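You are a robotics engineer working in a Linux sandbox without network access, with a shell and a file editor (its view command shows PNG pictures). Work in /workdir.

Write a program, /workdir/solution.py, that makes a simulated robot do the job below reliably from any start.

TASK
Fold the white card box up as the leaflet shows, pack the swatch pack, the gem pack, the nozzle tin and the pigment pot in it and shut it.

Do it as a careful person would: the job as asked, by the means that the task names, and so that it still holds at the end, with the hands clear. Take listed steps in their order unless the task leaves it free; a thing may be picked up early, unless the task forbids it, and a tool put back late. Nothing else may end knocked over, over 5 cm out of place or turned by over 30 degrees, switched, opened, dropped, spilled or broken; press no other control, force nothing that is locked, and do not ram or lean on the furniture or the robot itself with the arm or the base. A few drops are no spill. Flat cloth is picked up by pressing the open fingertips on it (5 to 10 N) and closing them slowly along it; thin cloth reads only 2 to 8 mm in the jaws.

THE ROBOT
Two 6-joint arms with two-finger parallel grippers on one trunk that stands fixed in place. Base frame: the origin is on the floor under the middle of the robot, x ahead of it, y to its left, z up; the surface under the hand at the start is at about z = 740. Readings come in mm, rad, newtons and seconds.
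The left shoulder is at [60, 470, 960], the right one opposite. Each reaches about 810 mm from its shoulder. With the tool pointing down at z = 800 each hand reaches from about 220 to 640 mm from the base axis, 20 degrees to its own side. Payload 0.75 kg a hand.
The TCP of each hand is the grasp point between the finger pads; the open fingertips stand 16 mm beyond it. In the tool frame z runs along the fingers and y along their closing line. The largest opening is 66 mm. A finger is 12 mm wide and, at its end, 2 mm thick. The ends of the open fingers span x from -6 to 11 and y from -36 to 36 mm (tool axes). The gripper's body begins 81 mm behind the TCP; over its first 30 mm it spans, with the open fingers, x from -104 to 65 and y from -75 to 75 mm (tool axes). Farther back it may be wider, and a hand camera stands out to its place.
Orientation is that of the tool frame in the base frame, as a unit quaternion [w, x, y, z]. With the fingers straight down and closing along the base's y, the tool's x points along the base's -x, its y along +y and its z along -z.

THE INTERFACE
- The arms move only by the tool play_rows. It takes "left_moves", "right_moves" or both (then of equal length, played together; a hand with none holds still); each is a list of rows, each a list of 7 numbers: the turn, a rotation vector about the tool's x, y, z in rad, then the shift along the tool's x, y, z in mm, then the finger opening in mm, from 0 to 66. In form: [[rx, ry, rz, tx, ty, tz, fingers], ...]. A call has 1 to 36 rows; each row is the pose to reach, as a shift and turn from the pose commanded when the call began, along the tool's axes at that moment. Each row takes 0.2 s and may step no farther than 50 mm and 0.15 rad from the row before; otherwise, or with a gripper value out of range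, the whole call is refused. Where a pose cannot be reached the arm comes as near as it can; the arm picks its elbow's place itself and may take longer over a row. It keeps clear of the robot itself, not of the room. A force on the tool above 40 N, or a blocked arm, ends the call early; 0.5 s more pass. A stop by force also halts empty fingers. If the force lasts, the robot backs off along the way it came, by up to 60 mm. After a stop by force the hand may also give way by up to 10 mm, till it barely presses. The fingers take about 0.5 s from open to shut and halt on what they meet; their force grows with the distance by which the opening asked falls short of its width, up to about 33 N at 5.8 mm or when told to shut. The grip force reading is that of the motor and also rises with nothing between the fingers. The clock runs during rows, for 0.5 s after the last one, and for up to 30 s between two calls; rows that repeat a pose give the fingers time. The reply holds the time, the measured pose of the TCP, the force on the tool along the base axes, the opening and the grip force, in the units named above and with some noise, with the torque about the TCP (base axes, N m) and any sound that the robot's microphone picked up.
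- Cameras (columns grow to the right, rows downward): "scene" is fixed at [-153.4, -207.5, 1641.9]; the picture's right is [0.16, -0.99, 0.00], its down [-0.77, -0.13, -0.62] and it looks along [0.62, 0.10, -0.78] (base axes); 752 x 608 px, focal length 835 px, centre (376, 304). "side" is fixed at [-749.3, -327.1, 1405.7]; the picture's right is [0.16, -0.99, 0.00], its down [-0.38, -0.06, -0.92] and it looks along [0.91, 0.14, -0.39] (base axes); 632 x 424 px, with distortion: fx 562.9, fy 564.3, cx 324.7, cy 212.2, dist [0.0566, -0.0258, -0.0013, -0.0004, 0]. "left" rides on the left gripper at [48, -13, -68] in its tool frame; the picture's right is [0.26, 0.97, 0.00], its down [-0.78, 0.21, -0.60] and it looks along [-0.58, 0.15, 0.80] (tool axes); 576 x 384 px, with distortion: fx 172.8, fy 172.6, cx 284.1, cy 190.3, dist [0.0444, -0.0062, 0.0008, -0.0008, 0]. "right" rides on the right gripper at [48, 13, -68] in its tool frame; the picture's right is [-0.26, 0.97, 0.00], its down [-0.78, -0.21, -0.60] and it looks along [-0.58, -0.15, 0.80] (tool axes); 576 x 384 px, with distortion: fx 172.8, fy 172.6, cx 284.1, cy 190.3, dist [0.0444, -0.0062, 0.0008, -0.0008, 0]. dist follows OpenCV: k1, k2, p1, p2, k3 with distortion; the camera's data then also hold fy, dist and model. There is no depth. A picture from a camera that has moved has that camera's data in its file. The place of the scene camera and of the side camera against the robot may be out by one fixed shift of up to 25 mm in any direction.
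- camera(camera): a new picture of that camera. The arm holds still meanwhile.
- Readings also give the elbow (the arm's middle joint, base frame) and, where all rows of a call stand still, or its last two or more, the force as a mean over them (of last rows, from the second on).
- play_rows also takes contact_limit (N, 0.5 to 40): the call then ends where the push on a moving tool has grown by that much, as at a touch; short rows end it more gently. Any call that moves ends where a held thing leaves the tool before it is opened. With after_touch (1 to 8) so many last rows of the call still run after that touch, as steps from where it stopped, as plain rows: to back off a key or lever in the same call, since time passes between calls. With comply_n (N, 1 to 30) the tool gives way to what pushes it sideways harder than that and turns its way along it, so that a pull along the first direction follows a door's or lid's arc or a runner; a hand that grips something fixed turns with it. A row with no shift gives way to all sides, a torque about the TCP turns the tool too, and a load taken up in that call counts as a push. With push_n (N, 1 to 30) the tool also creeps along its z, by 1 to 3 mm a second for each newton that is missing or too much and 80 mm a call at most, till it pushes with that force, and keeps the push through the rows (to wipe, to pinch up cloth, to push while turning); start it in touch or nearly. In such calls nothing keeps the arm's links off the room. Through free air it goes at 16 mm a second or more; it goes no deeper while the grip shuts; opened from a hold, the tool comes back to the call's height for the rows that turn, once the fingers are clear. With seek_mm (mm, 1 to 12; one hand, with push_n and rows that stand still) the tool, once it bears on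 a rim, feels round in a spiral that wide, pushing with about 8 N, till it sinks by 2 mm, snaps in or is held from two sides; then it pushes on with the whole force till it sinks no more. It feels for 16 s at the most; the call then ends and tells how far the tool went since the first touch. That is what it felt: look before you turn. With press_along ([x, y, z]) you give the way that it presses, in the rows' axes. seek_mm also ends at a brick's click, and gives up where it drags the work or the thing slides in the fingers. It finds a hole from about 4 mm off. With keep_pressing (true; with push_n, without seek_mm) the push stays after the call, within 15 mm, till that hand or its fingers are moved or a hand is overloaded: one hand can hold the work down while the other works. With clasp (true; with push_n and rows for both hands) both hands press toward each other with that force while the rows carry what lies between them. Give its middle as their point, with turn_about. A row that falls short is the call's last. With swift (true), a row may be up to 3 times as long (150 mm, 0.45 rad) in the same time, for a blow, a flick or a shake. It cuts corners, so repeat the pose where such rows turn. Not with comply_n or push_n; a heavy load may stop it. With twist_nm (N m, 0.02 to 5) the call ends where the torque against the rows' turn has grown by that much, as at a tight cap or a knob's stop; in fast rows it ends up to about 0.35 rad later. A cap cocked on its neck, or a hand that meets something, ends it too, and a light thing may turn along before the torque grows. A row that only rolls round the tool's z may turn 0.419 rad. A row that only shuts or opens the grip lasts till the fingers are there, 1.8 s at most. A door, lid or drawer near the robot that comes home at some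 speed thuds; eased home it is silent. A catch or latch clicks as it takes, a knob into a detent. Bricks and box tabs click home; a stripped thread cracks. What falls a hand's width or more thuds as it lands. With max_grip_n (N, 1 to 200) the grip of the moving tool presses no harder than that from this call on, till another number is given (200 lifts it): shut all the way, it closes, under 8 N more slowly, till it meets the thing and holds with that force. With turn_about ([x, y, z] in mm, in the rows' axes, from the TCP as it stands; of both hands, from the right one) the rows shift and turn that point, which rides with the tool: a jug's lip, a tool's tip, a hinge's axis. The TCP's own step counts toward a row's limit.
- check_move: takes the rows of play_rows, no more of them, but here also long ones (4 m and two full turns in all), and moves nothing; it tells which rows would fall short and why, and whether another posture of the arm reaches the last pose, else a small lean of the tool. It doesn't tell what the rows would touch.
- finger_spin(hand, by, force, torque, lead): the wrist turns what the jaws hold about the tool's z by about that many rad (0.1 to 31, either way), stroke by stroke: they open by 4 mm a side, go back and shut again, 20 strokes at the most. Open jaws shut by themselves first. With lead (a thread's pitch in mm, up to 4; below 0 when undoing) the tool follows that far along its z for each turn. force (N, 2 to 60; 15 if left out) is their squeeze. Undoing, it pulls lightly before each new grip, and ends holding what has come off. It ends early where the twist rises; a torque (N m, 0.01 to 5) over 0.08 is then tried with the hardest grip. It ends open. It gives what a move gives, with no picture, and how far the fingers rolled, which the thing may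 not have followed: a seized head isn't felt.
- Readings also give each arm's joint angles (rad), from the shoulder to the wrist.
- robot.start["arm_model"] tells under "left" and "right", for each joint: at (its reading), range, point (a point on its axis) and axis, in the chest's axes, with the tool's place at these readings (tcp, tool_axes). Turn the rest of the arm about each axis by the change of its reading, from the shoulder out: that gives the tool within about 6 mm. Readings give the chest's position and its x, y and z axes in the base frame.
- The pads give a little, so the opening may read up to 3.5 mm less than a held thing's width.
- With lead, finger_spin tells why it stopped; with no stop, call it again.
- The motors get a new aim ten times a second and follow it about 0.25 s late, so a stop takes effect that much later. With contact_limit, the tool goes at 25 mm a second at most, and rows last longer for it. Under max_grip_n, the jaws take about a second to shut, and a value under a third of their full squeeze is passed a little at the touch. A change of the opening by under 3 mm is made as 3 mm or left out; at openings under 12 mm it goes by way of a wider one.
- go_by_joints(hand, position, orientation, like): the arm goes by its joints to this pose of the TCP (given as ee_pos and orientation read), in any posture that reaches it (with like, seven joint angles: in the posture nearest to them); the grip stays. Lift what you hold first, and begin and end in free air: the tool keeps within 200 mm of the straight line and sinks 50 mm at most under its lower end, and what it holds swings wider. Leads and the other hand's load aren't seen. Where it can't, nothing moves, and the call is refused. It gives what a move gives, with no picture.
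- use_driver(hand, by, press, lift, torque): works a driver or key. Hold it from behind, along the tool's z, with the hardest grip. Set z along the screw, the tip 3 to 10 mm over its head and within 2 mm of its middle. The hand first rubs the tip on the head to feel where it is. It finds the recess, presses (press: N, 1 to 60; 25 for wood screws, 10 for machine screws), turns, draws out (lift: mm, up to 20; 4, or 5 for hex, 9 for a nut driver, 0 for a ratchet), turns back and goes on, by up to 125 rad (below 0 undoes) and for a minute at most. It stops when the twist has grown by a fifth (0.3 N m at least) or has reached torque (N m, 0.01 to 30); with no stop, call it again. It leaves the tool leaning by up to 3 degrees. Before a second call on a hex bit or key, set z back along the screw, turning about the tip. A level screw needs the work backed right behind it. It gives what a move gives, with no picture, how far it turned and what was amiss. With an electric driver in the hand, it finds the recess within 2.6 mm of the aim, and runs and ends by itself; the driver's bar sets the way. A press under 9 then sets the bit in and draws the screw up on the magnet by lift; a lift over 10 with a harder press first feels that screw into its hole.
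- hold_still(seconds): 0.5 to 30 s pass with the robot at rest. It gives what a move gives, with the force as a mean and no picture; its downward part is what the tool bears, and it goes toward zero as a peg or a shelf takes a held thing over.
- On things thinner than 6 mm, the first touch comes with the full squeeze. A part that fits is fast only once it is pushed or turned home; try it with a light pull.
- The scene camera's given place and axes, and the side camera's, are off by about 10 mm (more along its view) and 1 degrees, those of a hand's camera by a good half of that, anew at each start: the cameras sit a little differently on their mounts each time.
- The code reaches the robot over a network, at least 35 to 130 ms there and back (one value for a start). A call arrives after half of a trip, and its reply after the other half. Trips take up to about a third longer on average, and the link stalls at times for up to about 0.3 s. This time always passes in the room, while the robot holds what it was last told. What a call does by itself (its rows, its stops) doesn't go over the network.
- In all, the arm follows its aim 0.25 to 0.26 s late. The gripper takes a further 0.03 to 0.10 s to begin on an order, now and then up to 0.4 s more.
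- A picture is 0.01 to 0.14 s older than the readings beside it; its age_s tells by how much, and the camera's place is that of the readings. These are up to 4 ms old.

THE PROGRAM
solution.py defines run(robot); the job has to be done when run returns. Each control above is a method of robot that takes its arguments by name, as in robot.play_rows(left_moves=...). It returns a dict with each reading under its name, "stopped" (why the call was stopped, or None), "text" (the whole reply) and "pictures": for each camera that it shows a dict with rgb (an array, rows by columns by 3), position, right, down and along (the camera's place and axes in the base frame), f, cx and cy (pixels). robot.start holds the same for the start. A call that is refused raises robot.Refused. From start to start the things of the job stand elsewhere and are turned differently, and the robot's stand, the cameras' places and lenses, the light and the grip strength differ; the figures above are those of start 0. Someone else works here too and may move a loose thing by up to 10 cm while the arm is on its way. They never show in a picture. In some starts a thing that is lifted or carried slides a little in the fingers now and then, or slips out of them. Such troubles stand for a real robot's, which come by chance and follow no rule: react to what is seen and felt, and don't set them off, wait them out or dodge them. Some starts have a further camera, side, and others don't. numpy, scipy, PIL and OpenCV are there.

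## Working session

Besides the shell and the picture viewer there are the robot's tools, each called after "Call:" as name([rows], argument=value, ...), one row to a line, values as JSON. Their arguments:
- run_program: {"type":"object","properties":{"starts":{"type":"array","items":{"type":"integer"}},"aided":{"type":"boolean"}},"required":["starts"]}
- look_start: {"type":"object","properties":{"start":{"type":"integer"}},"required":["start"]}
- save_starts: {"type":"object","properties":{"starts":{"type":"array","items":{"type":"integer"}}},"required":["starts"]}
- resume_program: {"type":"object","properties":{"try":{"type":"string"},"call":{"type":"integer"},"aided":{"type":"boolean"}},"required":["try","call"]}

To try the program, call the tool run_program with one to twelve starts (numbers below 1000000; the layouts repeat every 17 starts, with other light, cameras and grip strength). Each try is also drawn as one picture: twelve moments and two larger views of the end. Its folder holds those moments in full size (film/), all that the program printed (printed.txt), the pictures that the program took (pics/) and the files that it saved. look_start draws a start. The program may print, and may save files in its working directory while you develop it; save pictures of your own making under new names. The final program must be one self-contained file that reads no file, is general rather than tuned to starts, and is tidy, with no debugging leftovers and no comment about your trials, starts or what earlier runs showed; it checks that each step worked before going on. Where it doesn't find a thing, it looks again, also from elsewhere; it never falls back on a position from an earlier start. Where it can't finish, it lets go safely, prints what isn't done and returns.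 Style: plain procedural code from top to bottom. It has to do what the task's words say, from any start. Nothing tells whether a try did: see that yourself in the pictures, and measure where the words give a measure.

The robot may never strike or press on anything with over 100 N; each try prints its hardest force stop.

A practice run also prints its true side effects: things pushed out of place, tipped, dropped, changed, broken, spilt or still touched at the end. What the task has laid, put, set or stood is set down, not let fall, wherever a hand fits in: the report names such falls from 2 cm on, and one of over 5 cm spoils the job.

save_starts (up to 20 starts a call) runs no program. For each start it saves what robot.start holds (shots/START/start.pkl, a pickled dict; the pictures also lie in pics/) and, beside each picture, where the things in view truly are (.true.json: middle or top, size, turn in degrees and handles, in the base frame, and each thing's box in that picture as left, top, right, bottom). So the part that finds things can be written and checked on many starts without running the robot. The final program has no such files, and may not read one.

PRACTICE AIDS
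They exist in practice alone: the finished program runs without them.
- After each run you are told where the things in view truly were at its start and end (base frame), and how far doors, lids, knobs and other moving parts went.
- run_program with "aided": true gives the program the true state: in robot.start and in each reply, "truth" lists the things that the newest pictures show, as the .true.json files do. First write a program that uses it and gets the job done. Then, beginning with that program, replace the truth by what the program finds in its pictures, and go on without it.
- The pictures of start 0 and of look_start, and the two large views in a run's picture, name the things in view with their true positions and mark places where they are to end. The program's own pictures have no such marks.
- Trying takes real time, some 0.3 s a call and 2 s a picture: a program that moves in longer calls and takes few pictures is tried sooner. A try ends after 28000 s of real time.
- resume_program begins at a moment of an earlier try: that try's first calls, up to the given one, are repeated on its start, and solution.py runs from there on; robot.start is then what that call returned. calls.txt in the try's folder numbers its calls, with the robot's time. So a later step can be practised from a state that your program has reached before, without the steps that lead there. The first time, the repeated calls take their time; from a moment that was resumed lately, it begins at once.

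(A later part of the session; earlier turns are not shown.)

Call:
run_program(starts=[116,125,126,127,128,129,130,131,132,133,134,135], aided=true)

```text
start 116: the program ran to its end; ended at 1753 s after 880 calls; force stops 1, the hardest at 40 N; side effects: none; picture: runs/092_start116/film.png
truly, at the start (base frame, mm): white card box middle [342.0, -120.0, 741.0], turned 169.0 degrees; swatch pack middle [648.0, 262.0, 750.0], turned -148.0 degrees; white card box inside top [342.0, -121.0, 743.0], turned 169.0 degrees; gem pack middle [554.0, -161.0, 750.0], turned 10.0 degrees; nozzle tin middle [471.0, 156.0, 750.0], turned 85.0 degrees; pigment pot middle [513.0, 97.0, 751.0], turned 121.0 degrees; white card box inner wall middle [374.0, 40.0, 741.0], turned to -0.0 degrees (shut 90.0, open 0.0); white card box wall top middle [368.0, 11.0, 741.0], turned to -0.0 degrees (shut 90.0, open 0.0); white card box front wall middle [362.0, -18.0, 741.0], turned to -0.0 degrees (shut 90.0, open 0.0); white card box right front ear middle [251.0, 3.0, 741.0], turned to -0.0 degrees (shut 90.0, open 0.0); white card box right side middle [231.0, -98.0, 741.0], turned to -0.0 degrees (shut 90.0, open 0.0); white card box left front ear middle [473.0, -41.0, 741.0], turned to -0.0 degrees (shut 90.0, open 0.0); white card box right back ear middle [212.0, -198.0, 741.0], turned to 0.0 degrees (shut 90.0, open 0.0); white card box back wall middle [322.0, -221.0, 741.0], turned to -0.0 degrees (shut 90.0, open 0.0); white card box left side middle [453.0, -142.0, 741.0], turned to -0.0 degrees (shut 90.0, open 0.0); white card box right lid wing middle [202.0, -300.0, 741.0], turned to 0.0 degrees (shut 90.0, open 0.0)
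truly, at the end (base frame, mm): white card box middle [407.0, 24.0, 741.0], turned 174.0 degrees; swatch pack middle [372.0, -4.0, 753.0], turned 84.0 degrees; white card box inside top [407.0, 22.0, 743.0], turned 174.0 degrees; gem pack middle [434.0, -13.0, 753.0], turned 84.0 degrees; nozzle tin middle [440.0, 51.0, 753.0], turned -35.0 degrees; pigment pot middle [376.0, 61.0, 754.0], turned 144.0 degrees; box leaflet middle [544.0, -399.0, 873.0], turned -137.0 degrees; white card box wall top middle [415.0, 97.0, 794.0], turned to 91.3 degrees (shut 90.0, open 0.0); white card box right front ear middle [358.0, 103.0, 768.0], turned to 89.6 degrees (shut 90.0, open 0.0); white card box front wall middle [415.0, 100.0, 768.0], turned to 89.5 degrees (shut 90.0, open 0.0); white card box inner wall middle [414.0, 93.0, 768.0], turned to 88.0 degrees (shut 90.0, open 0.0); white card box lid flap middle [414.0, 88.0, 768.0], turned to 85.8 degrees (shut 90.0, open 0.0)
truly, parts that move: white card box inner wall turns from 90 (shut) to 0 (open) degrees: -0 at the start, -0 to 124.5 on the way, 88 at the end; white card box wall top turns from 90 (shut) to 0 (open) degrees: -0 at the start, -0 to 92.6 on the way, 91.3 at the end; white card box front wall turns from 90 (shut) to 0 (open) degrees: -0 at the start, -0.1 to 95.4 on the way, 89.5 at the end; white card box right front ear turns from 90 (shut) to 0 (open) degrees: -0 at the start, -15.1 to 153.1 on the way, 89.6 at the end; white card box right side turns from 90 (shut) to 0 (open) degrees: -0 at the start, -0 to 141.9 on the way, 89.6 at the end; white card box left front ear turns from 90 (shut) to 0 (open) degrees: -0 at the start, -12.2 to 161.4 on the way, 89.6 at the end; white card box right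 back ear turns from 90 (shut) to 0 (open) degrees: 0 at the start, -15.1 to 152.1 on the way, 89.5 at the end; white card box back wall turns from 90 (shut) to 0 (open) degrees: -0 at the start, -0.1 to 90.5 on the way, 87.7 at the end
n=93/88 lid=85/94 W+=102/90 flap=78/86
== 8 call 879 t 1750

start 125: the program ran to its end; ended at 1671 s after 851 calls; force stops 0; side effects: none; picture: runs/092_start125/film.png
truly, at the start (base frame, mm): white card box middle [343.0, -154.0, 741.0], turned -157.0 degrees; swatch pack middle [240.0, 208.0, 750.0], turned 7.0 degrees; white card box inside top [344.0, -156.0, 743.0], turned -157.0 degrees; gem pack middle [465.0, 202.0, 750.0], turned 71.0 degrees; nozzle tin middle [315.0, 293.0, 750.0], turned 91.0 degrees; pigment pot middle [350.0, 156.0, 751.0], turned 134.0 degrees; white card box front wall middle [304.0, -59.0, 741.0], turned to -0.0 degrees (shut 90.0, open 0.0); white card box wall top middle [292.0, -31.0, 741.0], turned to -0.0 degrees (shut 90.0, open 0.0); white card box left front ear middle [409.0, -16.0, 741.0], turned to -0.0 degrees (shut 90.0, open 0.0); white card box inner wall middle [281.0, -4.0, 741.0], turned to -0.0 degrees (shut 90.0, open 0.0); white card box left side middle [448.0, -111.0, 741.0], turned to -0.0 degrees (shut 90.0, open 0.0); white card box right front ear middle [200.0, -103.0, 741.0], turned to -0.0 degrees (shut 90.0, open 0.0); white card box right side middle [239.0, -197.0, 741.0], turned to -0.0 degrees (shut 90.0, open 0.0); white card box back wall middle [383.0, -249.0, 741.0], turned to -0.0 degrees (shut 90.0, open 0.0); white card box left back ear middle [487.0, -205.0, 741.0], turned to 0.0 degrees (shut 90.0, open 0.0); white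 card box right back ear middle [278.0, -292.0, 741.0], turned to 0.0 degrees (shut 90.0, open 0.0)
truly, at the end (base frame, mm): white card box middle [377.0, 9.0, 741.0], turned -174.0 degrees; swatch pack middle [348.0, -20.0, 753.0], turned -84.0 degrees; white card box inside top [377.0, 8.0, 743.0], turned -174.0 degrees; gem pack middle [411.0, -20.0, 753.0], turned 93.0 degrees; nozzle tin middle [405.0, 45.0, 753.0], turned -172.0 degrees; pigment pot middle [341.0, 43.0, 754.0], turned -72.0 degrees; white card box wall top middle [370.0, 82.0, 795.0], turned to 89.7 degrees (shut 90.0, open 0.0); white card box front wall middle [369.0, 86.0, 768.0], turned to 89.5 degrees (shut 90.0, open 0.0); white card box right front ear middle [312.0, 76.0, 768.0], turned to 89.6 degrees (shut 90.0, open 0.0); white card box inner wall middle [370.0, 79.0, 768.0], turned to 89.5 degrees (shut 90.0, open 0.0); white card box lid flap middle [370.0, 74.0, 769.0], turned to 86.2 degrees (shut 90.0, open 0.0); white card box right back ear middle [328.0, -70.0, 768.0], turned to 89.5 degrees (shut 90.0, open 0.0); white card box left front ear middle [427.0, 88.0, 768.0], turned to 89.6 degrees (shut 90.0, open 0.0); white card box back wall middle [385.0, -68.0, 768.0], turned to 87.7 degrees (shut 90.0, open 0.0)
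truly, parts that move: white card box front wall turns from 90 (shut) to 0 (open) degrees: -0 at the start, -0.1 to 95.3 on the way, 89.5 at the end; white card box wall top turns from 90 (shut) to 0 (open) degrees: -0 at the start, -0 to 90 on the way, 89.7 at the end; white card box left front ear turns from 90 (shut) to 0 (open) degrees: -0 at the start, -9.8 to 161.7 on the way, 89.6 at the end; white card box inner wall turns from 90 (shut) to 0 (open) degrees: -0 at the start, -0 to 122.7 on the way, 89.5 at the end; white card box left side turns from 90 (shut) to 0 (open) degrees: -0 at the start, -0 to 139.4 on the way, 89.5 at the end; white card box right front ear turns from 90 (shut) to 0 (open) degrees: -0 at the start, -10.8 to 147.9 on the way, 89.6 at the end; white card box right side turns from 90 (shut) to 0 (open) degrees: -0 at the start, -0 to 139.8 on the way, 89.5 at the end; white card box back wall turns from 90 (shut) to 0 (open) degrees: -0 at the start, -0.1 to 90.5 on the way, 87.7 at the end
rr 0,2,-0 B+=85/90 B-=81/90 lid=105/94
== 8 call 850 t 1668

start 126: the program ran to its end; ended at 1719 s after 858 calls; force stops 0; side effects: none; picture: runs/092_start126/film.png
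truly, at the start (base frame, mm): white card box middle [455.0, -114.0, 741.0], turned -157.0 degrees; swatch pack middle [506.0, 229.0, 750.0], turned 52.0 degrees; white card box inside top [455.0, -116.0, 743.0], turned -157.0 degrees; gem pack middle [685.0, 222.0, 750.0], turned 151.0 degrees; nozzle tin middle [270.0, 106.0, 750.0], turned -109.0 degrees; pigment pot middle [320.0, 378.0, 751.0], turned -10.0 degrees; white card box right front ear middle [310.0, -65.0, 741.0], turned to -0.0 degrees (shut 90.0, open 0.0); white card box front wall middle [414.0, -19.0, 741.0], turned to -0.0 degrees (shut 90.0, open 0.0); white card box wall top middle [402.0, 8.0, 741.0], turned to -0.0 degrees (shut 90.0, open 0.0); white card box inner wall middle [390.0, 35.0, 741.0], turned to -0.0 degrees (shut 90.0, open 0.0); white card box right side middle [351.0, -159.0, 741.0], turned to -0.0 degrees (shut 90.0, open 0.0); white card box left front ear middle [518.0, 25.0, 741.0], turned to -0.0 degrees (shut 90.0, open 0.0); white card box right back ear middle [391.0, -253.0, 741.0], turned to 0.0 degrees (shut 90.0, open 0.0); white card box left side middle [558.0, -70.0, 741.0], turned to -0.0 degrees (shut 90.0, open 0.0); white card box back wall middle [495.0, -209.0, 741.0], turned to -0.0 degrees (shut 90.0, open 0.0); white card box left back ear middle [599.0, -164.0, 741.0], turned to 0.0 degrees (shut 90.0, open 0.0)
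truly, at the end (base frame, mm): white card box middle [399.0, -8.0, 741.0], turned 176.0 degrees; swatch pack middle [366.0, -32.0, 753.0], turned -95.0 degrees; white card box inside top [398.0, -10.0, 743.0], turned 176.0 degrees; gem pack middle [433.0, -48.0, 753.0], turned 85.0 degrees; nozzle tin middle [434.0, 16.0, 753.0], turned 135.0 degrees; pigment pot middle [370.0, 26.0, 754.0], turned 75.0 degrees; white card box wall top middle [404.0, 65.0, 794.0], turned to 93.5 degrees (shut 90.0, open 0.0); white card box right back ear middle [336.0, -77.0, 768.0], turned to 89.5 degrees (shut 90.0, open 0.0); white card box back wall middle [393.0, -86.0, 768.0], turned to 87.6 degrees (shut 90.0, open 0.0); white card box right front ear middle [347.0, 69.0, 768.0], turned to 89.6 degrees (shut 90.0, open 0.0)
truly, parts that move: white card box right front ear turns from 90 (shut) to 0 (open) degrees: -0 at the start, -11.2 to 155.7 on the way, 89.6 at the end; white card box front wall turns from 90 (shut) to 0 (open) degrees: -0 at the start, -0.1 to 96.8 on the way, 89.5 at the end; white card box wall top turns from 90 (shut) to 0 (open) degrees: -0 at the start, -0.2 to 94.9 on the way, 93.5 at the end; white card box inner wall turns from 90 (shut) to 0 (open) degrees: -0 at the start, -0.3 to 123.1 on the way, 85.7 at the end; white card box right side turns from 90 (shut) to 0 (open) degrees: -0 at the start, -0 to 140 on the way, 89.8 at the end; white card box left front ear turns from 90 (shut) to 0 (open) degrees: -0 at the start, -9.8 to 162.3 on the way, 89.6 at the end; white card box right back ear turns from 90 (shut) to 0 (open) degrees: 0 at the start, -11.2 to 150.9 on the way, 89.5 at the end; white card box left side turns from 90 (shut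) to 0 (open) degrees: -0 at the start, -0 to 140.6 on the way, 89.8 at the end
 top=86/94 in=93/86 W+=101/88 W-=80/90
== 8 call 857 t 1715

start 127: the program ran to its end; ended at 1537 s after 756 calls; force stops 0; side effects: none; picture: runs/092_start127/film.png
truly, at the start (base frame, mm): white card box middle [451.0, -26.0, 741.0], turned -178.0 degrees; swatch pack middle [340.0, 253.0, 750.0], turned -175.0 degrees; white card box inside top [451.0, -28.0, 743.0], turned -178.0 degrees; gem pack middle [545.0, 210.0, 750.0], turned -103.0 degrees; nozzle tin middle [527.0, 305.0, 750.0], turned 120.0 degrees; pigment pot middle [620.0, 288.0, 751.0], turned -149.0 degrees; white card box right side middle [338.0, -31.0, 741.0], turned to -0.0 degrees (shut 90.0, open 0.0); white card box right front ear middle [334.0, 72.0, 741.0], turned to -0.0 degrees (shut 90.0, open 0.0); white card box right back ear middle [343.0, -133.0, 741.0], turned to 0.0 degrees (shut 90.0, open 0.0); white card box front wall middle [447.0, 77.0, 741.0], turned to -0.0 degrees (shut 90.0, open 0.0); white card box back wall middle [456.0, -129.0, 741.0], turned to -0.0 degrees (shut 90.0, open 0.0); white card box wall top middle [446.0, 107.0, 741.0], turned to -0.0 degrees (shut 90.0, open 0.0); white card box right lid wing middle [358.0, -234.0, 741.0], turned to 0.0 degrees (shut 90.0, open 0.0); white card box inner wall middle [445.0, 137.0, 741.0], turned to -0.0 degrees (shut 90.0, open 0.0); white card box lid middle [460.0, -227.0, 741.0], turned to 0.0 degrees (shut 90.0, open 0.0); white card box left side middle [564.0, -21.0, 741.0], turned to -0.0 degrees (shut 90.0, open 0.0)
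truly, at the end (base frame, mm): white card box middle [401.0, 2.0, 741.0], turned 178.0 degrees; swatch pack middle [367.0, -23.0, 753.0], turned -93.0 degrees; white card box inside top [401.0, 1.0, 743.0], turned 178.0 degrees; gem pack middle [431.0, -32.0, 753.0], turned -92.0 degrees; nozzle tin middle [435.0, 31.0, 753.0], turned 179.0 degrees; pigment pot middle [369.0, 42.0, 754.0], turned -59.0 degrees; white card box wall top middle [403.0, 76.0, 795.0], turned to 88.3 degrees (shut 90.0, open 0.0); white card box right front ear middle [346.0, 77.0, 768.0], turned to 89.6 degrees (shut 90.0, open 0.0); white card box right back ear middle [341.0, -69.0, 768.0], turned to 89.8 degrees (shut 90.0, open 0.0); white card box front wall middle [403.0, 79.0, 768.0], turned to 89.5 degrees (shut 90.0, open 0.0); white card box back wall middle [398.0, -75.0, 768.0], turned to 88.6 degrees (shut 90.0, open 0.0); white card box inner wall middle [403.0, 72.0, 769.0], turned to 90.9 degrees (shut 90.0, open 0.0); white card box lid flap middle [403.0, 68.0, 770.0], turned to 87.4 degrees (shut 90.0, open 0.0)
truly, parts that move: white card box right side turns from 90 (shut) to 0 (open) degrees: -0 at the start, -0 to 144.1 on the way, 89.4 at the end; white card box right front ear turns from 90 (shut) to 0 (open) degrees: -0 at the start, -21.4 to 158.1 on the way, 89.6 at the end; white card box right back ear turns from 90 (shut) to 0 (open) degrees: 0 at the start, -21.4 to 156.5 on the way, 89.8 at the end; white card box front wall turns from 90 (shut) to 0 (open) degrees: -0 at the start, -0.1 to 92.8 on the way, 89.5 at the end; white card box back wall turns from 90 (shut) to 0 (open) degrees: -0 at the start, -0.1 to 90.5 on the way, 88.6 at the end;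 white card box wall top turns from 90 (shut) to 0 (open) degrees: -0 at the start, -0 to 89.3 on the way, 88.3 at the end; white card box right lid wing turns from 90 (shut) to 0 (open) degrees: 0 at the start, 0 to 150.9 on the way, 88 at the end; white card box inner wall turns from 90 (shut) to 0 (open) degrees: -0 at the start, -0 to 125.2 on the way, 90.9 at the end
B-=85/91 bw=89/89 lid=85/92 flap=79/87
== 8 call 755 t 1534

start 128: the program ran to its end; ended at 1571 s after 779 calls; force stops 0; side effects: none; picture: runs/092_start128/film.png
truly, at the start (base frame, mm): white card box middle [320.0, -31.0, 741.0], turned -149.0 degrees; swatch pack middle [471.0, 224.0, 750.0], turned -151.0 degrees; white card box inside top [321.0, -32.0, 743.0], turned -149.0 degrees; gem pack middle [252.0, 303.0, 750.0], turned 40.0 degrees; nozzle tin middle [441.0, 326.0, 750.0], turned 110.0 degrees; pigment pot middle [501.0, 134.0, 751.0], turned -10.0 degrees; white card box front wall middle [266.0, 58.0, 741.0], turned to -0.0 degrees (shut 90.0, open 0.0); white card box wall top middle [250.0, 83.0, 741.0], turned to -0.0 degrees (shut 90.0, open 0.0); white card box right side middle [223.0, -90.0, 741.0], turned to -0.0 degrees (shut 90.0, open 0.0); white card box right front ear middle [170.0, -2.0, 741.0], turned to -0.0 degrees (shut 90.0, open 0.0); white card box inner wall middle [235.0, 108.0, 741.0], turned to -0.0 degrees (shut 90.0, open 0.0); white card box left side middle [416.0, 28.0, 741.0], turned to -0.0 degrees (shut 90.0, open 0.0); white card box back wall middle [374.0, -119.0, 741.0], turned to -0.0 degrees (shut 90.0, open 0.0); white card box left front ear middle [363.0, 116.0, 741.0], turned to -0.0 degrees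 (shut 90.0, open 0.0); white card box right back ear middle [277.0, -177.0, 741.0], turned to 0.0 degrees (shut 90.0, open 0.0); white card box left back ear middle [470.0, -59.0, 741.0], turned to 0.0 degrees (shut 90.0, open 0.0)
truly, at the end (base frame, mm): white card box middle [393.0, 7.0, 741.0], turned 177.0 degrees; swatch pack middle [359.0, -18.0, 753.0], turned 85.0 degrees; white card box inside top [393.0, 6.0, 743.0], turned 177.0 degrees; gem pack middle [424.0, -30.0, 753.0], turned 86.0 degrees; nozzle tin middle [427.0, 37.0, 753.0], turned 138.0 degrees; pigment pot middle [364.0, 47.0, 754.0], turned -68.0 degrees; white card box wall top middle [398.0, 81.0, 795.0], turned to 90.4 degrees (shut 90.0, open 0.0); white card box right front ear middle [340.0, 84.0, 768.0], turned to 89.6 degrees (shut 90.0, open 0.0); white card box front wall middle [398.0, 84.0, 768.0], turned to 89.5 degrees (shut 90.0, open 0.0); white card box right back ear middle [332.0, -63.0, 768.0], turned to 89.5 degrees (shut 90.0, open 0.0); white card box inner wall middle [397.0, 77.0, 768.0], turned to 88.8 degrees (shut 90.0, open 0.0); white card box back wall middle [389.0, -70.0, 768.0], turned to 89.0 degrees (shut 90.0, open 0.0); white card box lid flap middle [397.0, 73.0, 769.0], turned to 87.8 degrees (shut 90.0, open 0.0)
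truly, parts that move: white card box front wall turns from 90 (shut) to 0 (open) degrees: -0 at the start, -0.1 to 94.9 on the way, 89.5 at the end; white card box wall top turns from 90 (shut) to 0 (open) degrees: -0 at the start, -0 to 90.5 on the way, 90.4 at the end; white card box right side turns from 90 (shut) to 0 (open) degrees: -0 at the start, -0 to 139.3 on the way, 89.4 at the end; white card box right front ear turns from 90 (shut) to 0 (open) degrees: -0 at the start, -9.7 to 146.4 on the way, 89.6 at the end; white card box inner wall turns from 90 (shut) to 0 (open) degrees: -0 at the start, -0 to 123.5 on the way, 88.8 at the end; white card box left side turns from 90 (shut) to 0 (open) degrees: -0 at the start, -0 to 142.5 on the way, 89.4 at the end; white card box back wall turns from 90 (shut) to 0 (open) degrees: -0 at the start, -0.1 to 90.5 on the way, 89 at the end; white card box left front ear turns from 90 (shut) to 0 (open) degrees: -0 at the start, -12.8 to 160.3 on the way, 89.6 at the end
id=86/92 W+=103/88 W-=93/89 flap=60/88
== 8 call 778 t 1569

start 129: the program ran to its end; ended at 1919 s after 960 calls; force stops 2, the hardest at 42 N; side effects: none; picture: runs/092_start129/film.png
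truly, at the start (base frame, mm): white card box middle [293.0, -180.0, 741.0], turned 111.0 degrees; swatch pack middle [448.0, 64.0, 750.0], turned -82.0 degrees; white card box inside top [291.0, -181.0, 743.0], turned 111.0 degrees; gem pack middle [567.0, 3.0, 750.0], turned 135.0 degrees; nozzle tin middle [646.0, -244.0, 750.0], turned -113.0 degrees; pigment pot middle [484.0, -5.0, 751.0], turned -135.0 degrees; white card box left side middle [334.0, -286.0, 741.0], turned to -0.0 degrees (shut 90.0, open 0.0); white card box left front ear middle [429.0, -248.0, 741.0], turned to -0.0 degrees (shut 90.0, open 0.0); white card box right front ear middle [347.0, -38.0, 741.0], turned to -0.0 degrees (shut 90.0, open 0.0); white card box left back ear middle [238.0, -323.0, 741.0], turned to 0.0 degrees (shut 90.0, open 0.0); box leaflet middle [488.0, -539.0, 873.0], turned -127.0 degrees; white card box front wall middle [389.0, -143.0, 741.0], turned to -0.0 degrees (shut 90.0, open 0.0); white card box right side middle [251.0, -75.0, 741.0], turned to -0.0 degrees (shut 90.0, open 0.0); white card box wall top middle [417.0, -132.0, 741.0], turned to -0.0 degrees (shut 90.0, open 0.0); white card box inner wall middle [444.0, -121.0, 741.0], turned to -0.0 degrees (shut 90.0, open 0.0); white card box back wall middle [196.0, -218.0, 741.0], turned to -0.0 degrees (shut 90.0, open 0.0)
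truly, at the end (base frame, mm): white card box middle [418.0, -15.0, 741.0], turned 173.0 degrees; swatch pack middle [382.0, -38.0, 753.0], turned -97.0 degrees; white card box inside top [418.0, -16.0, 743.0], turned 173.0 degrees; gem pack middle [446.0, -56.0, 753.0], turned 83.0 degrees; nozzle tin middle [452.0, 9.0, 753.0], turned -45.0 degrees; pigment pot middle [390.0, 25.0, 754.0], turned -123.0 degrees; box leaflet middle [488.0, -539.0, 873.0], turned -127.0 degrees; white card box back wall middle [409.0, -92.0, 768.0], turned to 87.6 degrees (shut 90.0, open 0.0); white card box wall top middle [427.0, 58.0, 794.0], turned to 93.6 degrees (shut 90.0, open 0.0); white card box right front ear middle [371.0, 65.0, 768.0], turned to 89.6 degrees (shut 90.0, open 0.0); white card box left back ear middle [466.0, -95.0, 768.0], turned to 89.5 degrees (shut 90.0, open 0.0)
truly, parts that move: white card box left side turns from 90 (shut) to 0 (open) degrees: -0 at the start, -0 to 138.9 on the way, 89.8 at the end; white card box left front ear turns from 90 (shut) to 0 (open) degrees: -0 at the start, -8.8 to 157.2 on the way, 89.6 at the end; white card box right front ear turns from 90 (shut) to 0 (open) degrees: -0 at the start, -10.7 to 157.1 on the way, 89.6 at the end; white card box left back ear turns from 90 (shut) to 0 (open) degrees: 0 at the start, -8.8 to 159.9 on the way, 89.5 at the end; white card box front wall turns from 90 (shut) to 0 (open) degrees: -0 at the start, -0.1 to 97.1 on the way, 89.5 at the end; white card box right side turns from 90 (shut) to 0 (open) degrees: -0 at the start, -0 to 139.8 on the way, 89.8 at the end; white card box wall top turns from 90 (shut) to 0 (open) degrees: -0 at the start, -0.2 to 94.9 on the way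, 93.6 at the end; white card box inner wall turns from 90 (shut) to 0 (open) degrees: -0 at the start, -0 to 122.7 on the way, 85.6 at the end
n=93/86 lid=85/92 W+=103/88 flap=59/88
== 8 call 959 t 1916

start 130: the program ran to its end; ended at 1565 s after 770 calls; force stops 1, the hardest at 40 N; side effects: none; picture: runs/092_start130/film.png
truly, at the start (base frame, mm): white card box middle [367.0, -51.0, 741.0], turned -150.0 degrees; swatch pack middle [354.0, 200.0, 750.0], turned 178.0 degrees; white card box inside top [368.0, -52.0, 743.0], turned -150.0 degrees; gem pack middle [484.0, 227.0, 750.0], turned -104.0 degrees; nozzle tin middle [512.0, 113.0, 750.0], turned -154.0 degrees; pigment pot middle [242.0, 354.0, 751.0], turned 68.0 degrees; white card box front wall middle [315.0, 39.0, 741.0], turned to -0.0 degrees (shut 90.0, open 0.0); white card box wall top middle [300.0, 64.0, 741.0], turned to -0.0 degrees (shut 90.0, open 0.0); white card box right front ear middle [218.0, -19.0, 741.0], turned to -0.0 degrees (shut 90.0, open 0.0); white card box inner wall middle [285.0, 90.0, 741.0], turned to -0.0 degrees (shut 90.0, open 0.0); white card box right side middle [269.0, -108.0, 741.0], turned to -0.0 degrees (shut 90.0, open 0.0); white card box left front ear middle [413.0, 95.0, 741.0], turned to -0.0 degrees (shut 90.0, open 0.0); white card box left side middle [465.0, 7.0, 741.0], turned to -0.0 degrees (shut 90.0, open 0.0); white card box back wall middle [419.0, -140.0, 741.0], turned to -0.0 degrees (shut 90.0, open 0.0); white card box right back ear middle [321.0, -196.0, 741.0], turned to 0.0 degrees (shut 90.0, open 0.0); white card box left back ear middle [516.0, -82.0, 741.0], turned to 0.0 degrees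 (shut 90.0, open 0.0)
truly, at the end (base frame, mm): white card box middle [403.0, 14.0, 741.0], turned -179.0 degrees; swatch pack middle [372.0, -14.0, 753.0], turned 86.0 degrees; white card box inside top [403.0, 12.0, 743.0], turned -179.0 degrees; gem pack middle [435.0, -15.0, 753.0], turned 91.0 degrees; nozzle tin middle [434.0, 45.0, 753.0], turned 147.0 degrees; pigment pot middle [371.0, 48.0, 754.0], turned -17.0 degrees; white card box wall top middle [401.0, 87.0, 795.0], turned to 90.0 degrees (shut 90.0, open 0.0); white card box right front ear middle [344.0, 86.0, 768.0], turned to 89.6 degrees (shut 90.0, open 0.0); white card box front wall middle [401.0, 91.0, 768.0], turned to 89.5 degrees (shut 90.0, open 0.0); white card box inner wall middle [402.0, 84.0, 768.0], turned to 89.2 degrees (shut 90.0, open 0.0); white card box lid flap middle [402.0, 79.0, 769.0], turned to 86.9 degrees (shut 90.0, open 0.0); white card box right back ear middle [348.0, -61.0, 768.0], turned to 89.5 degrees (shut 90.0, open 0.0); white card box left front ear middle [459.0, 89.0, 768.0], turned to 89.6 degrees (shut 90.0, open 0.0)
truly, parts that move: white card box front wall turns from 90 (shut) to 0 (open) degrees: -0 at the start, -0.1 to 96.9 on the way, 89.5 at the end; white card box wall top turns from 90 (shut) to 0 (open) degrees: -0 at the start, -0.1 to 90.3 on the way, 90 at the end; white card box right front ear turns from 90 (shut) to 0 (open) degrees: -0 at the start, -17.8 to 151.8 on the way, 89.6 at the end; white card box inner wall turns from 90 (shut) to 0 (open) degrees: -0 at the start, -0 to 120.3 on the way, 89.2 at the end; white card box right side turns from 90 (shut) to 0 (open) degrees: -0 at the start, -0 to 142.7 on the way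, 89.5 at the end; white card box left front ear turns from 90 (shut) to 0 (open) degrees: -0 at the start, -16.5 to 160.2 on the way, 89.6 at the end; white card box left side turns from 90 (shut) to 0 (open) degrees: -0 at the start, -0 to 142.3 on the way, 89.5 at the end; white card box back wall turns from 90 (shut) to 0 (open) degrees: -0 at the start, -0.2 to 90.5 on the way, 88.4 at the end
1 B+=85/90 B-=78/92 bw=87/88 lid=86/93
== 8 call 769 t 1562

start 131: the program ran to its end; ended at 1830 s after 901 calls; force stops 0; side effects: none; picture: runs/092_start131/film.png
truly, at the start (base frame, mm): white card box middle [286.0, -304.0, 741.0], turned 118.0 degrees; swatch pack middle [359.0, -69.0, 750.0], turned -8.0 degrees; white card box inside top [285.0, -305.0, 743.0], turned 118.0 degrees; gem pack middle [521.0, -199.0, 750.0], turned -26.0 degrees; nozzle tin middle [476.0, 36.0, 750.0], turned 62.0 degrees; pigment pot middle [424.0, 100.0, 751.0], turned -35.0 degrees; white card box left front ear middle [429.0, -357.0, 741.0], turned to -0.0 degrees (shut 90.0, open 0.0); white card box front wall middle [378.0, -256.0, 741.0], turned to -0.0 degrees (shut 90.0, open 0.0); white card box wall top middle [404.0, -242.0, 741.0], turned to -0.0 degrees (shut 90.0, open 0.0); white card box inner wall middle [430.0, -229.0, 741.0], turned to -0.0 degrees (shut 90.0, open 0.0); box leaflet middle [501.0, -502.0, 873.0], turned -149.0 degrees; white card box left side middle [338.0, -404.0, 741.0], turned to -0.0 degrees (shut 90.0, open 0.0); white card box right front ear middle [325.0, -156.0, 741.0], turned to -0.0 degrees (shut 90.0, open 0.0); white card box right side middle [234.0, -204.0, 741.0], turned to -0.0 degrees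 (shut 90.0, open 0.0); white card box left back ear middle [247.0, -451.0, 741.0], turned to 0.0 degrees (shut 90.0, open 0.0); white card box back wall middle [195.0, -352.0, 741.0], turned to -0.0 degrees (shut 90.0, open 0.0)
truly, at the end (base frame, mm): white card box middle [394.0, 4.0, 741.0], turned 176.0 degrees; swatch pack middle [360.0, -23.0, 753.0], turned -93.0 degrees; white card box inside top [394.0, 3.0, 743.0], turned 176.0 degrees; gem pack middle [422.0, -31.0, 753.0], turned 86.0 degrees; box leaflet middle [501.0, -502.0, 873.0], turned -149.0 degrees; white card box wall top middle [399.0, 78.0, 794.0], turned to 93.8 degrees (shut 90.0, open 0.0); white card box right front ear middle [342.0, 81.0, 768.0], turned to 89.6 degrees (shut 90.0, open 0.0); white card box front wall middle [399.0, 81.0, 768.0], turned to 89.5 degrees (shut 90.0, open 0.0); white card box back wall middle [389.0, -73.0, 768.0], turned to 87.7 degrees (shut 90.0, open 0.0); white card box inner wall middle [399.0, 74.0, 768.0], turned to 85.4 degrees (shut 90.0, open 0.0); white card box lid flap middle [399.0, 69.0, 770.0], turned to 86.4 degrees (shut 90.0, open 0.0)
truly, parts that move: white card box left front ear turns from 90 (shut) to 0 (open) degrees: -0 at the start, -12.3 to 163.7 on the way, 89.6 at the end; white card box front wall turns from 90 (shut) to 0 (open) degrees: -0 at the start, -0.1 to 94.3 on the way, 89.5 at the end; white card box wall top turns from 90 (shut) to 0 (open) degrees: -0 at the start, -0 to 94.9 on the way, 93.8 at the end; white card box inner wall turns from 90 (shut) to 0 (open) degrees: -0 at the start, -0 to 123.7 on the way, 85.4 at the end; white card box left side turns from 90 (shut) to 0 (open) degrees: -0 at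 the start, -0 to 142.3 on the way, 89.8 at the end; white card box right front ear turns from 90 (shut) to 0 (open) degrees: -0 at the start, -20 to 150.6 on the way, 89.6 at the end; white card box right side turns from 90 (shut) to 0 (open) degrees: -0 at the start, -0 to 143.6 on the way, 89.8 at the end; white card box left back ear turns from 90 (shut) to 0 (open) degrees: 0 at the start, -12.5 to 160.9 on the way, 89.5 at the end
top=86/94 in=93/85 bw=88/88 flap=75/86
== 8 call 900 t 1828

start 132: the program ran to its end; ended at 1508 s after 749 calls; force stops 0; side effects: none; picture: runs/092_start132/film.png
truly, at the start (base frame, mm): white card box middle [418.0, -43.0, 741.0], turned -179.0 degrees; swatch pack middle [375.0, 310.0, 750.0], turned -46.0 degrees; white card box inside top [418.0, -45.0, 743.0], turned -179.0 degrees; gem pack middle [572.0, 283.0, 750.0], turned 88.0 degrees; nozzle tin middle [460.0, 364.0, 750.0], turned -5.0 degrees; pigment pot middle [583.0, 116.0, 751.0], turned -2.0 degrees; white card box right side middle [305.0, -45.0, 741.0], turned to -0.0 degrees (shut 90.0, open 0.0); white card box right front ear middle [304.0, 58.0, 741.0], turned to -0.0 degrees (shut 90.0, open 0.0); white card box right back ear middle [307.0, -147.0, 741.0], turned to 0.0 degrees (shut 90.0, open 0.0); white card box front wall middle [417.0, 60.0, 741.0], turned to -0.0 degrees (shut 90.0, open 0.0); white card box inner wall middle [416.0, 119.0, 741.0], turned to -0.0 degrees (shut 90.0, open 0.0); white card box back wall middle [420.0, -146.0, 741.0], turned to -0.0 degrees (shut 90.0, open 0.0); white card box wall top middle [416.0, 90.0, 741.0], turned to -0.0 degrees (shut 90.0, open 0.0); white card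 box right lid wing middle [319.0, -249.0, 741.0], turned to 0.0 degrees (shut 90.0, open 0.0); white card box left side middle [531.0, -41.0, 741.0], turned to -0.0 degrees (shut 90.0, open 0.0); white card box lid middle [421.0, -244.0, 741.0], turned to 0.0 degrees (shut 90.0, open 0.0)
truly, at the end (base frame, mm): white card box middle [397.0, 8.0, 741.0], turned -170.0 degrees; swatch pack middle [370.0, -23.0, 753.0], turned 100.0 degrees; white card box inside top [397.0, 6.0, 743.0], turned -170.0 degrees; gem pack middle [435.0, -17.0, 753.0], turned 100.0 degrees; nozzle tin middle [423.0, 43.0, 753.0], turned 62.0 degrees; pigment pot middle [359.0, 36.0, 754.0], turned 13.0 degrees; white card box wall top middle [384.0, 80.0, 795.0], turned to 90.4 degrees (shut 90.0, open 0.0); white card box front wall middle [384.0, 84.0, 768.0], turned to 89.5 degrees (shut 90.0, open 0.0); white card box right front ear middle [328.0, 70.0, 768.0], turned to 89.6 degrees (shut 90.0, open 0.0); white card box inner wall middle [385.0, 77.0, 768.0], turned to 88.8 degrees (shut 90.0, open 0.0); white card box right back ear middle [354.0, -74.0, 768.0], turned to 89.5 degrees (shut 90.0, open 0.0); white card box lid flap middle [386.0, 72.0, 771.0], turned to 86.7 degrees (shut 90.0, open 0.0); white card box left front ear middle [441.0, 90.0, 768.0], turned to 89.6 degrees (shut 90.0, open 0.0)
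truly, parts that move: white card box right side turns from 90 (shut) to 0 (open) degrees: -0 at the start, -0.1 to 141.6 on the way, 89.4 at the end; white card box right front ear turns from 90 (shut) to 0 (open) degrees: -0 at the start, -14.3 to 154.8 on the way, 89.6 at the end; white card box right back ear turns from 90 (shut) to 0 (open) degrees: 0 at the start, -14.3 to 158.9 on the way, 89.5 at the end; white card box front wall turns from 90 (shut) to 0 (open) degrees: -0 at the start, -0.1 to 93.9 on the way, 89.5 at the end; white card box inner wall turns from 90 (shut) to 0 (open) degrees: -0 at the start, -0 to 120.2 on the way, 88.8 at the end; white card box back wall turns from 90 (shut) to 0 (open) degrees: -0 at the start, -0.1 to 90.5 on the way, 87.6 at the end; white card box wall top turns from 90 (shut) to 0 (open) degrees: -0 at the start, -0 to 90.6 on the way, 90.4 at the end; white card box right lid wing turns from 90 (shut) to 0 (open) degrees: 0 at the start, 0 to 155.8 on the way, 89 at the end
in=93/89 lid=88/93 W+=82/89 flap=78/87
== 8 call 748 t 1505

start 133: the program ran to its end; ended at 1727 s after 839 calls; force stops 0; side effects: none; picture: runs/092_start133/film.png
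truly, at the start (base frame, mm): white card box middle [342.0, -120.0, 741.0], turned 169.0 degrees; swatch pack middle [648.0, 262.0, 750.0], turned -148.0 degrees; white card box inside top [342.0, -121.0, 743.0], turned 169.0 degrees; gem pack middle [554.0, -161.0, 750.0], turned 10.0 degrees; nozzle tin middle [471.0, 156.0, 750.0], turned 85.0 degrees; pigment pot middle [513.0, 97.0, 751.0], turned 121.0 degrees; white card box left side middle [453.0, -142.0, 741.0], turned to -0.0 degrees (shut 90.0, open 0.0); white card box back wall middle [322.0, -221.0, 741.0], turned to -0.0 degrees (shut 90.0, open 0.0); white card box left back ear middle [433.0, -242.0, 741.0], turned to 0.0 degrees (shut 90.0, open 0.0); white card box front wall middle [362.0, -18.0, 741.0], turned to -0.0 degrees (shut 90.0, open 0.0); white card box left front ear middle [473.0, -41.0, 741.0], turned to -0.0 degrees (shut 90.0, open 0.0); white card box wall top middle [368.0, 11.0, 741.0], turned to -0.0 degrees (shut 90.0, open 0.0); white card box inner wall middle [374.0, 40.0, 741.0], turned to -0.0 degrees (shut 90.0, open 0.0); white card box lid middle [303.0, -317.0, 741.0], turned to 0.0 degrees (shut 90.0, open 0.0); white card box left lid wing middle [403.0, -340.0, 741.0], turned to 0.0 degrees (shut 90.0, open 0.0); white card box right front ear middle [251.0, 3.0, 741.0], turned to -0.0 degrees (shut 90.0, open 0.0)
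truly, at the end (base frame, mm): white card box middle [406.0, 26.0, 741.0], turned 173.0 degrees; white card box inside top [406.0, 24.0, 743.0], turned 173.0 degrees; gem pack middle [434.0, -12.0, 753.0], turned 83.0 degrees; nozzle tin middle [439.0, 52.0, 753.0], turned 118.0 degrees; pigment pot middle [378.0, 64.0, 754.0], turned -5.0 degrees; box leaflet middle [544.0, -400.0, 873.0], turned -137.0 degrees; white card box wall top middle [415.0, 99.0, 794.0], turned to 91.6 degrees (shut 90.0, open 0.0); white card box front wall middle [415.0, 102.0, 768.0], turned to 89.5 degrees (shut 90.0, open 0.0); white card box inner wall middle [414.0, 95.0, 768.0], turned to 87.6 degrees (shut 90.0, open 0.0); white card box lid flap middle [414.0, 91.0, 769.0], turned to 86.2 degrees (shut 90.0, open 0.0)
truly, parts that move: white card box left side turns from 90 (shut) to 0 (open) degrees: -0 at the start, -0 to 142.7 on the way, 89.5 at the end; white card box back wall turns from 90 (shut) to 0 (open) degrees: -0 at the start, -0.1 to 90.5 on the way, 87.7 at the end; white card box left back ear turns from 90 (shut) to 0 (open) degrees: 0 at the start, -13.6 to 159 on the way, 89.5 at the end; white card box front wall turns from 90 (shut) to 0 (open) degrees: -0 at the start, -0.1 to 95.3 on the way, 89.5 at the end; white card box left front ear turns from 90 (shut) to 0 (open) degrees: -0 at the start, -13.4 to 162.3 on the way, 89.6 at the end; white card box wall top turns from 90 (shut) to 0 (open) degrees: -0 at the start, -0.1 to 93 on the way, 91.6 at the end; white card box inner wall turns from 90 (shut) to 0 (open) degrees: -0 at the start, -0 to 124.2 on the way, 87.6 at the end; white card box lid turns from 90 (shut) to 0 (open) degrees: 0 at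 the start, -0.6 to 93.5 on the way, 93.5 at the end
w=86/88 lid=87/94 W+=101/90 flap=77/86
== 8 call 838 t 1725

start 134: the program ran to its end; ended at 1534 s after 743 calls; force stops 0; side effects: none; picture: runs/092_start134/film.png
truly, at the start (base frame, mm): white card box middle [344.0, -46.0, 741.0], turned 159.0 degrees; swatch pack middle [460.0, 326.0, 750.0], turned 59.0 degrees; white card box inside top [344.0, -48.0, 743.0], turned 159.0 degrees; gem pack middle [286.0, 392.0, 750.0], turned 149.0 degrees; nozzle tin middle [338.0, 286.0, 750.0], turned -130.0 degrees; pigment pot middle [245.0, 239.0, 751.0], turned -39.0 degrees; white card box right front ear middle [275.0, 90.0, 741.0], turned to -0.0 degrees (shut 90.0, open 0.0); white card box right side middle [239.0, -6.0, 741.0], turned to -0.0 degrees (shut 90.0, open 0.0); white card box front wall middle [381.0, 50.0, 741.0], turned to -0.0 degrees (shut 90.0, open 0.0); white card box wall top middle [392.0, 78.0, 741.0], turned to -0.0 degrees (shut 90.0, open 0.0); white card box inner wall middle [402.0, 106.0, 741.0], turned to -0.0 degrees (shut 90.0, open 0.0); white card box right back ear middle [202.0, -102.0, 741.0], turned to 0.0 degrees (shut 90.0, open 0.0); white card box back wall middle [308.0, -143.0, 741.0], turned to -0.0 degrees (shut 90.0, open 0.0); white card box left front ear middle [487.0, 9.0, 741.0], turned to -0.0 degrees (shut 90.0, open 0.0); white card box left side middle [450.0, -86.0, 741.0], turned to -0.0 degrees (shut 90.0, open 0.0); white card box left back ear middle [414.0, -182.0, 741.0], turned to 0.0 degrees (shut 90.0, open 0.0)
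truly, at the end (base frame, mm): white card box middle [382.0, 6.0, 741.0], turned -171.0 degrees; swatch pack middle [356.0, -29.0, 753.0], turned 99.0 degrees; white card box inside top [382.0, 5.0, 743.0], turned -171.0 degrees; gem pack middle [419.0, -24.0, 753.0], turned -82.0 degrees; nozzle tin middle [408.0, 37.0, 753.0], turned 69.0 degrees; pigment pot middle [343.0, 36.0, 754.0], turned 68.0 degrees; white card box wall top middle [370.0, 79.0, 794.0], turned to 91.3 degrees (shut 90.0, open 0.0); white card box front wall middle [370.0, 82.0, 768.0], turned to 89.5 degrees (shut 90.0, open 0.0); white card box right front ear middle [314.0, 70.0, 768.0], turned to 89.6 degrees (shut 90.0, open 0.0); white card box inner wall middle [371.0, 75.0, 768.0], turned to 87.9 degrees (shut 90.0, open 0.0); white card box right back ear middle [336.0, -75.0, 768.0], turned to 89.5 degrees (shut 90.0, open 0.0); white card box lid flap middle [372.0, 71.0, 770.0], turned to 86.5 degrees (shut 90.0, open 0.0); white card box left front ear middle [427.0, 88.0, 768.0], turned to 89.6 degrees (shut 90.0, open 0.0)
truly, parts that move: white card box right front ear turns from 90 (shut) to 0 (open) degrees: -0 at the start, -11.6 to 156.6 on the way, 89.6 at the end; white card box right side turns from 90 (shut) to 0 (open) degrees: -0 at the start, -0 to 140.2 on the way, 89.5 at the end; white card box front wall turns from 90 (shut) to 0 (open) degrees: -0 at the start, -0.1 to 91.9 on the way, 89.5 at the end; white card box wall top turns from 90 (shut) to 0 (open) degrees: -0 at the start, -0 to 92.6 on the way, 91.3 at the end; white card box inner wall turns from 90 (shut) to 0 (open) degrees: -0 at the start, -0 to 121.3 on the way, 87.9 at the end; white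 card box right back ear turns from 90 (shut) to 0 (open) degrees: 0 at the start, -11.6 to 152.2 on the way, 89.5 at the end; white card box back wall turns from 90 (shut) to 0 (open) degrees: -0 at the start, -0.1 to 90.5 on the way, 87.6 at the end; white card box left front ear turns from 90 (shut) to 0 (open) degrees: -0 at the start, -10.2 to 161.2 on the way, 89.6 at the end
 in=93/88 W+=82/88 W-=77/89 flap=62/86
== 8 call 742 t 1529

start 135: the program ran to its end; ended at 1714 s after 863 calls; force stops 0; side effects: none; picture: runs/092_start135/film.png
truly, at the start (base frame, mm): white card box middle [436.0, -69.0, 741.0], turned 175.0 degrees; swatch pack middle [414.0, 391.0, 750.0], turned -36.0 degrees; white card box inside top [435.0, -71.0, 743.0], turned 175.0 degrees; gem pack middle [484.0, 255.0, 750.0], turned 94.0 degrees; nozzle tin middle [304.0, 198.0, 750.0], turned -73.0 degrees; pigment pot middle [379.0, 287.0, 751.0], turned 8.0 degrees; white card box right side middle [323.0, -59.0, 741.0], turned to -0.0 degrees (shut 90.0, open 0.0); white card box right front ear middle [333.0, 43.0, 741.0], turned to -0.0 degrees (shut 90.0, open 0.0); white card box right back ear middle [313.0, -161.0, 741.0], turned to 0.0 degrees (shut 90.0, open 0.0); white card box front wall middle [446.0, 33.0, 741.0], turned to -0.0 degrees (shut 90.0, open 0.0); white card box wall top middle [448.0, 63.0, 741.0], turned to -0.0 degrees (shut 90.0, open 0.0); white card box back wall middle [426.0, -172.0, 741.0], turned to -0.0 degrees (shut 90.0, open 0.0); white card box inner wall middle [451.0, 92.0, 741.0], turned to -0.0 degrees (shut 90.0, open 0.0); white card box right lid wing middle [314.0, -263.0, 741.0], turned to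 0.0 degrees (shut 90.0, open 0.0); white card box left side middle [548.0, -80.0, 741.0], turned to -0.0 degrees (shut 90.0, open 0.0); white card box left front ear middle [558.0, 22.0, 741.0], turned to -0.0 degrees (shut 90.0, open 0.0)
truly, at the end (base frame, mm): white card box middle [403.0, -8.0, 741.0], turned 178.0 degrees; swatch pack middle [373.0, -36.0, 753.0], turned 88.0 degrees; white card box inside top [403.0, -10.0, 743.0], turned 178.0 degrees; gem pack middle [437.0, -45.0, 753.0], turned -92.0 degrees; nozzle tin middle [437.0, 21.0, 753.0], turned -79.0 degrees; pigment pot middle [376.0, 27.0, 754.0], turned 122.0 degrees; white card box wall top middle [406.0, 66.0, 794.0], turned to 92.0 degrees (shut 90.0, open 0.0); white card box right back ear middle [344.0, -80.0, 768.0], turned to 89.5 degrees (shut 90.0, open 0.0); white card box right front ear middle [348.0, 67.0, 768.0], turned to 89.6 degrees (shut 90.0, open 0.0); white card box back wall middle [401.0, -86.0, 768.0], turned to 87.6 degrees (shut 90.0, open 0.0); white card box front wall middle [406.0, 69.0, 768.0], turned to 89.5 degrees (shut 90.0, open 0.0)
truly, parts that move: white card box right side turns from 90 (shut) to 0 (open) degrees: -0 at the start, -0 to 143.1 on the way, 89.6 at the end; white card box right front ear turns from 90 (shut) to 0 (open) degrees: -0 at the start, -18.6 to 160.2 on the way, 89.6 at the end; white card box right back ear turns from 90 (shut) to 0 (open) degrees: 0 at the start, -18.6 to 161 on the way, 89.5 at the end; white card box front wall turns from 90 (shut) to 0 (open) degrees: -0 at the start, -0.1 to 91.6 on the way, 89.5 at the end; white card box wall top turns from 90 (shut) to 0 (open) degrees: -0 at the start, -0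 to 93.4 on the way, 92 at the end; white card box back wall turns from 90 (shut) to 0 (open) degrees: -0 at the start, -0.1 to 90.6 on the way, 87.6 at the end; white card box inner wall turns from 90 (shut) to 0 (open) degrees: -0 at the start, -0.1 to 123.9 on the way, 87.2 at the end; white card box right lid wing turns from 90 (shut) to 0 (open) degrees: 0 at the start, 0 to 154.7 on the way, 89 at the end
op=86/92 in=93/87 lid=88/92 flap=78/87
== 8 call 862 t 1710
```

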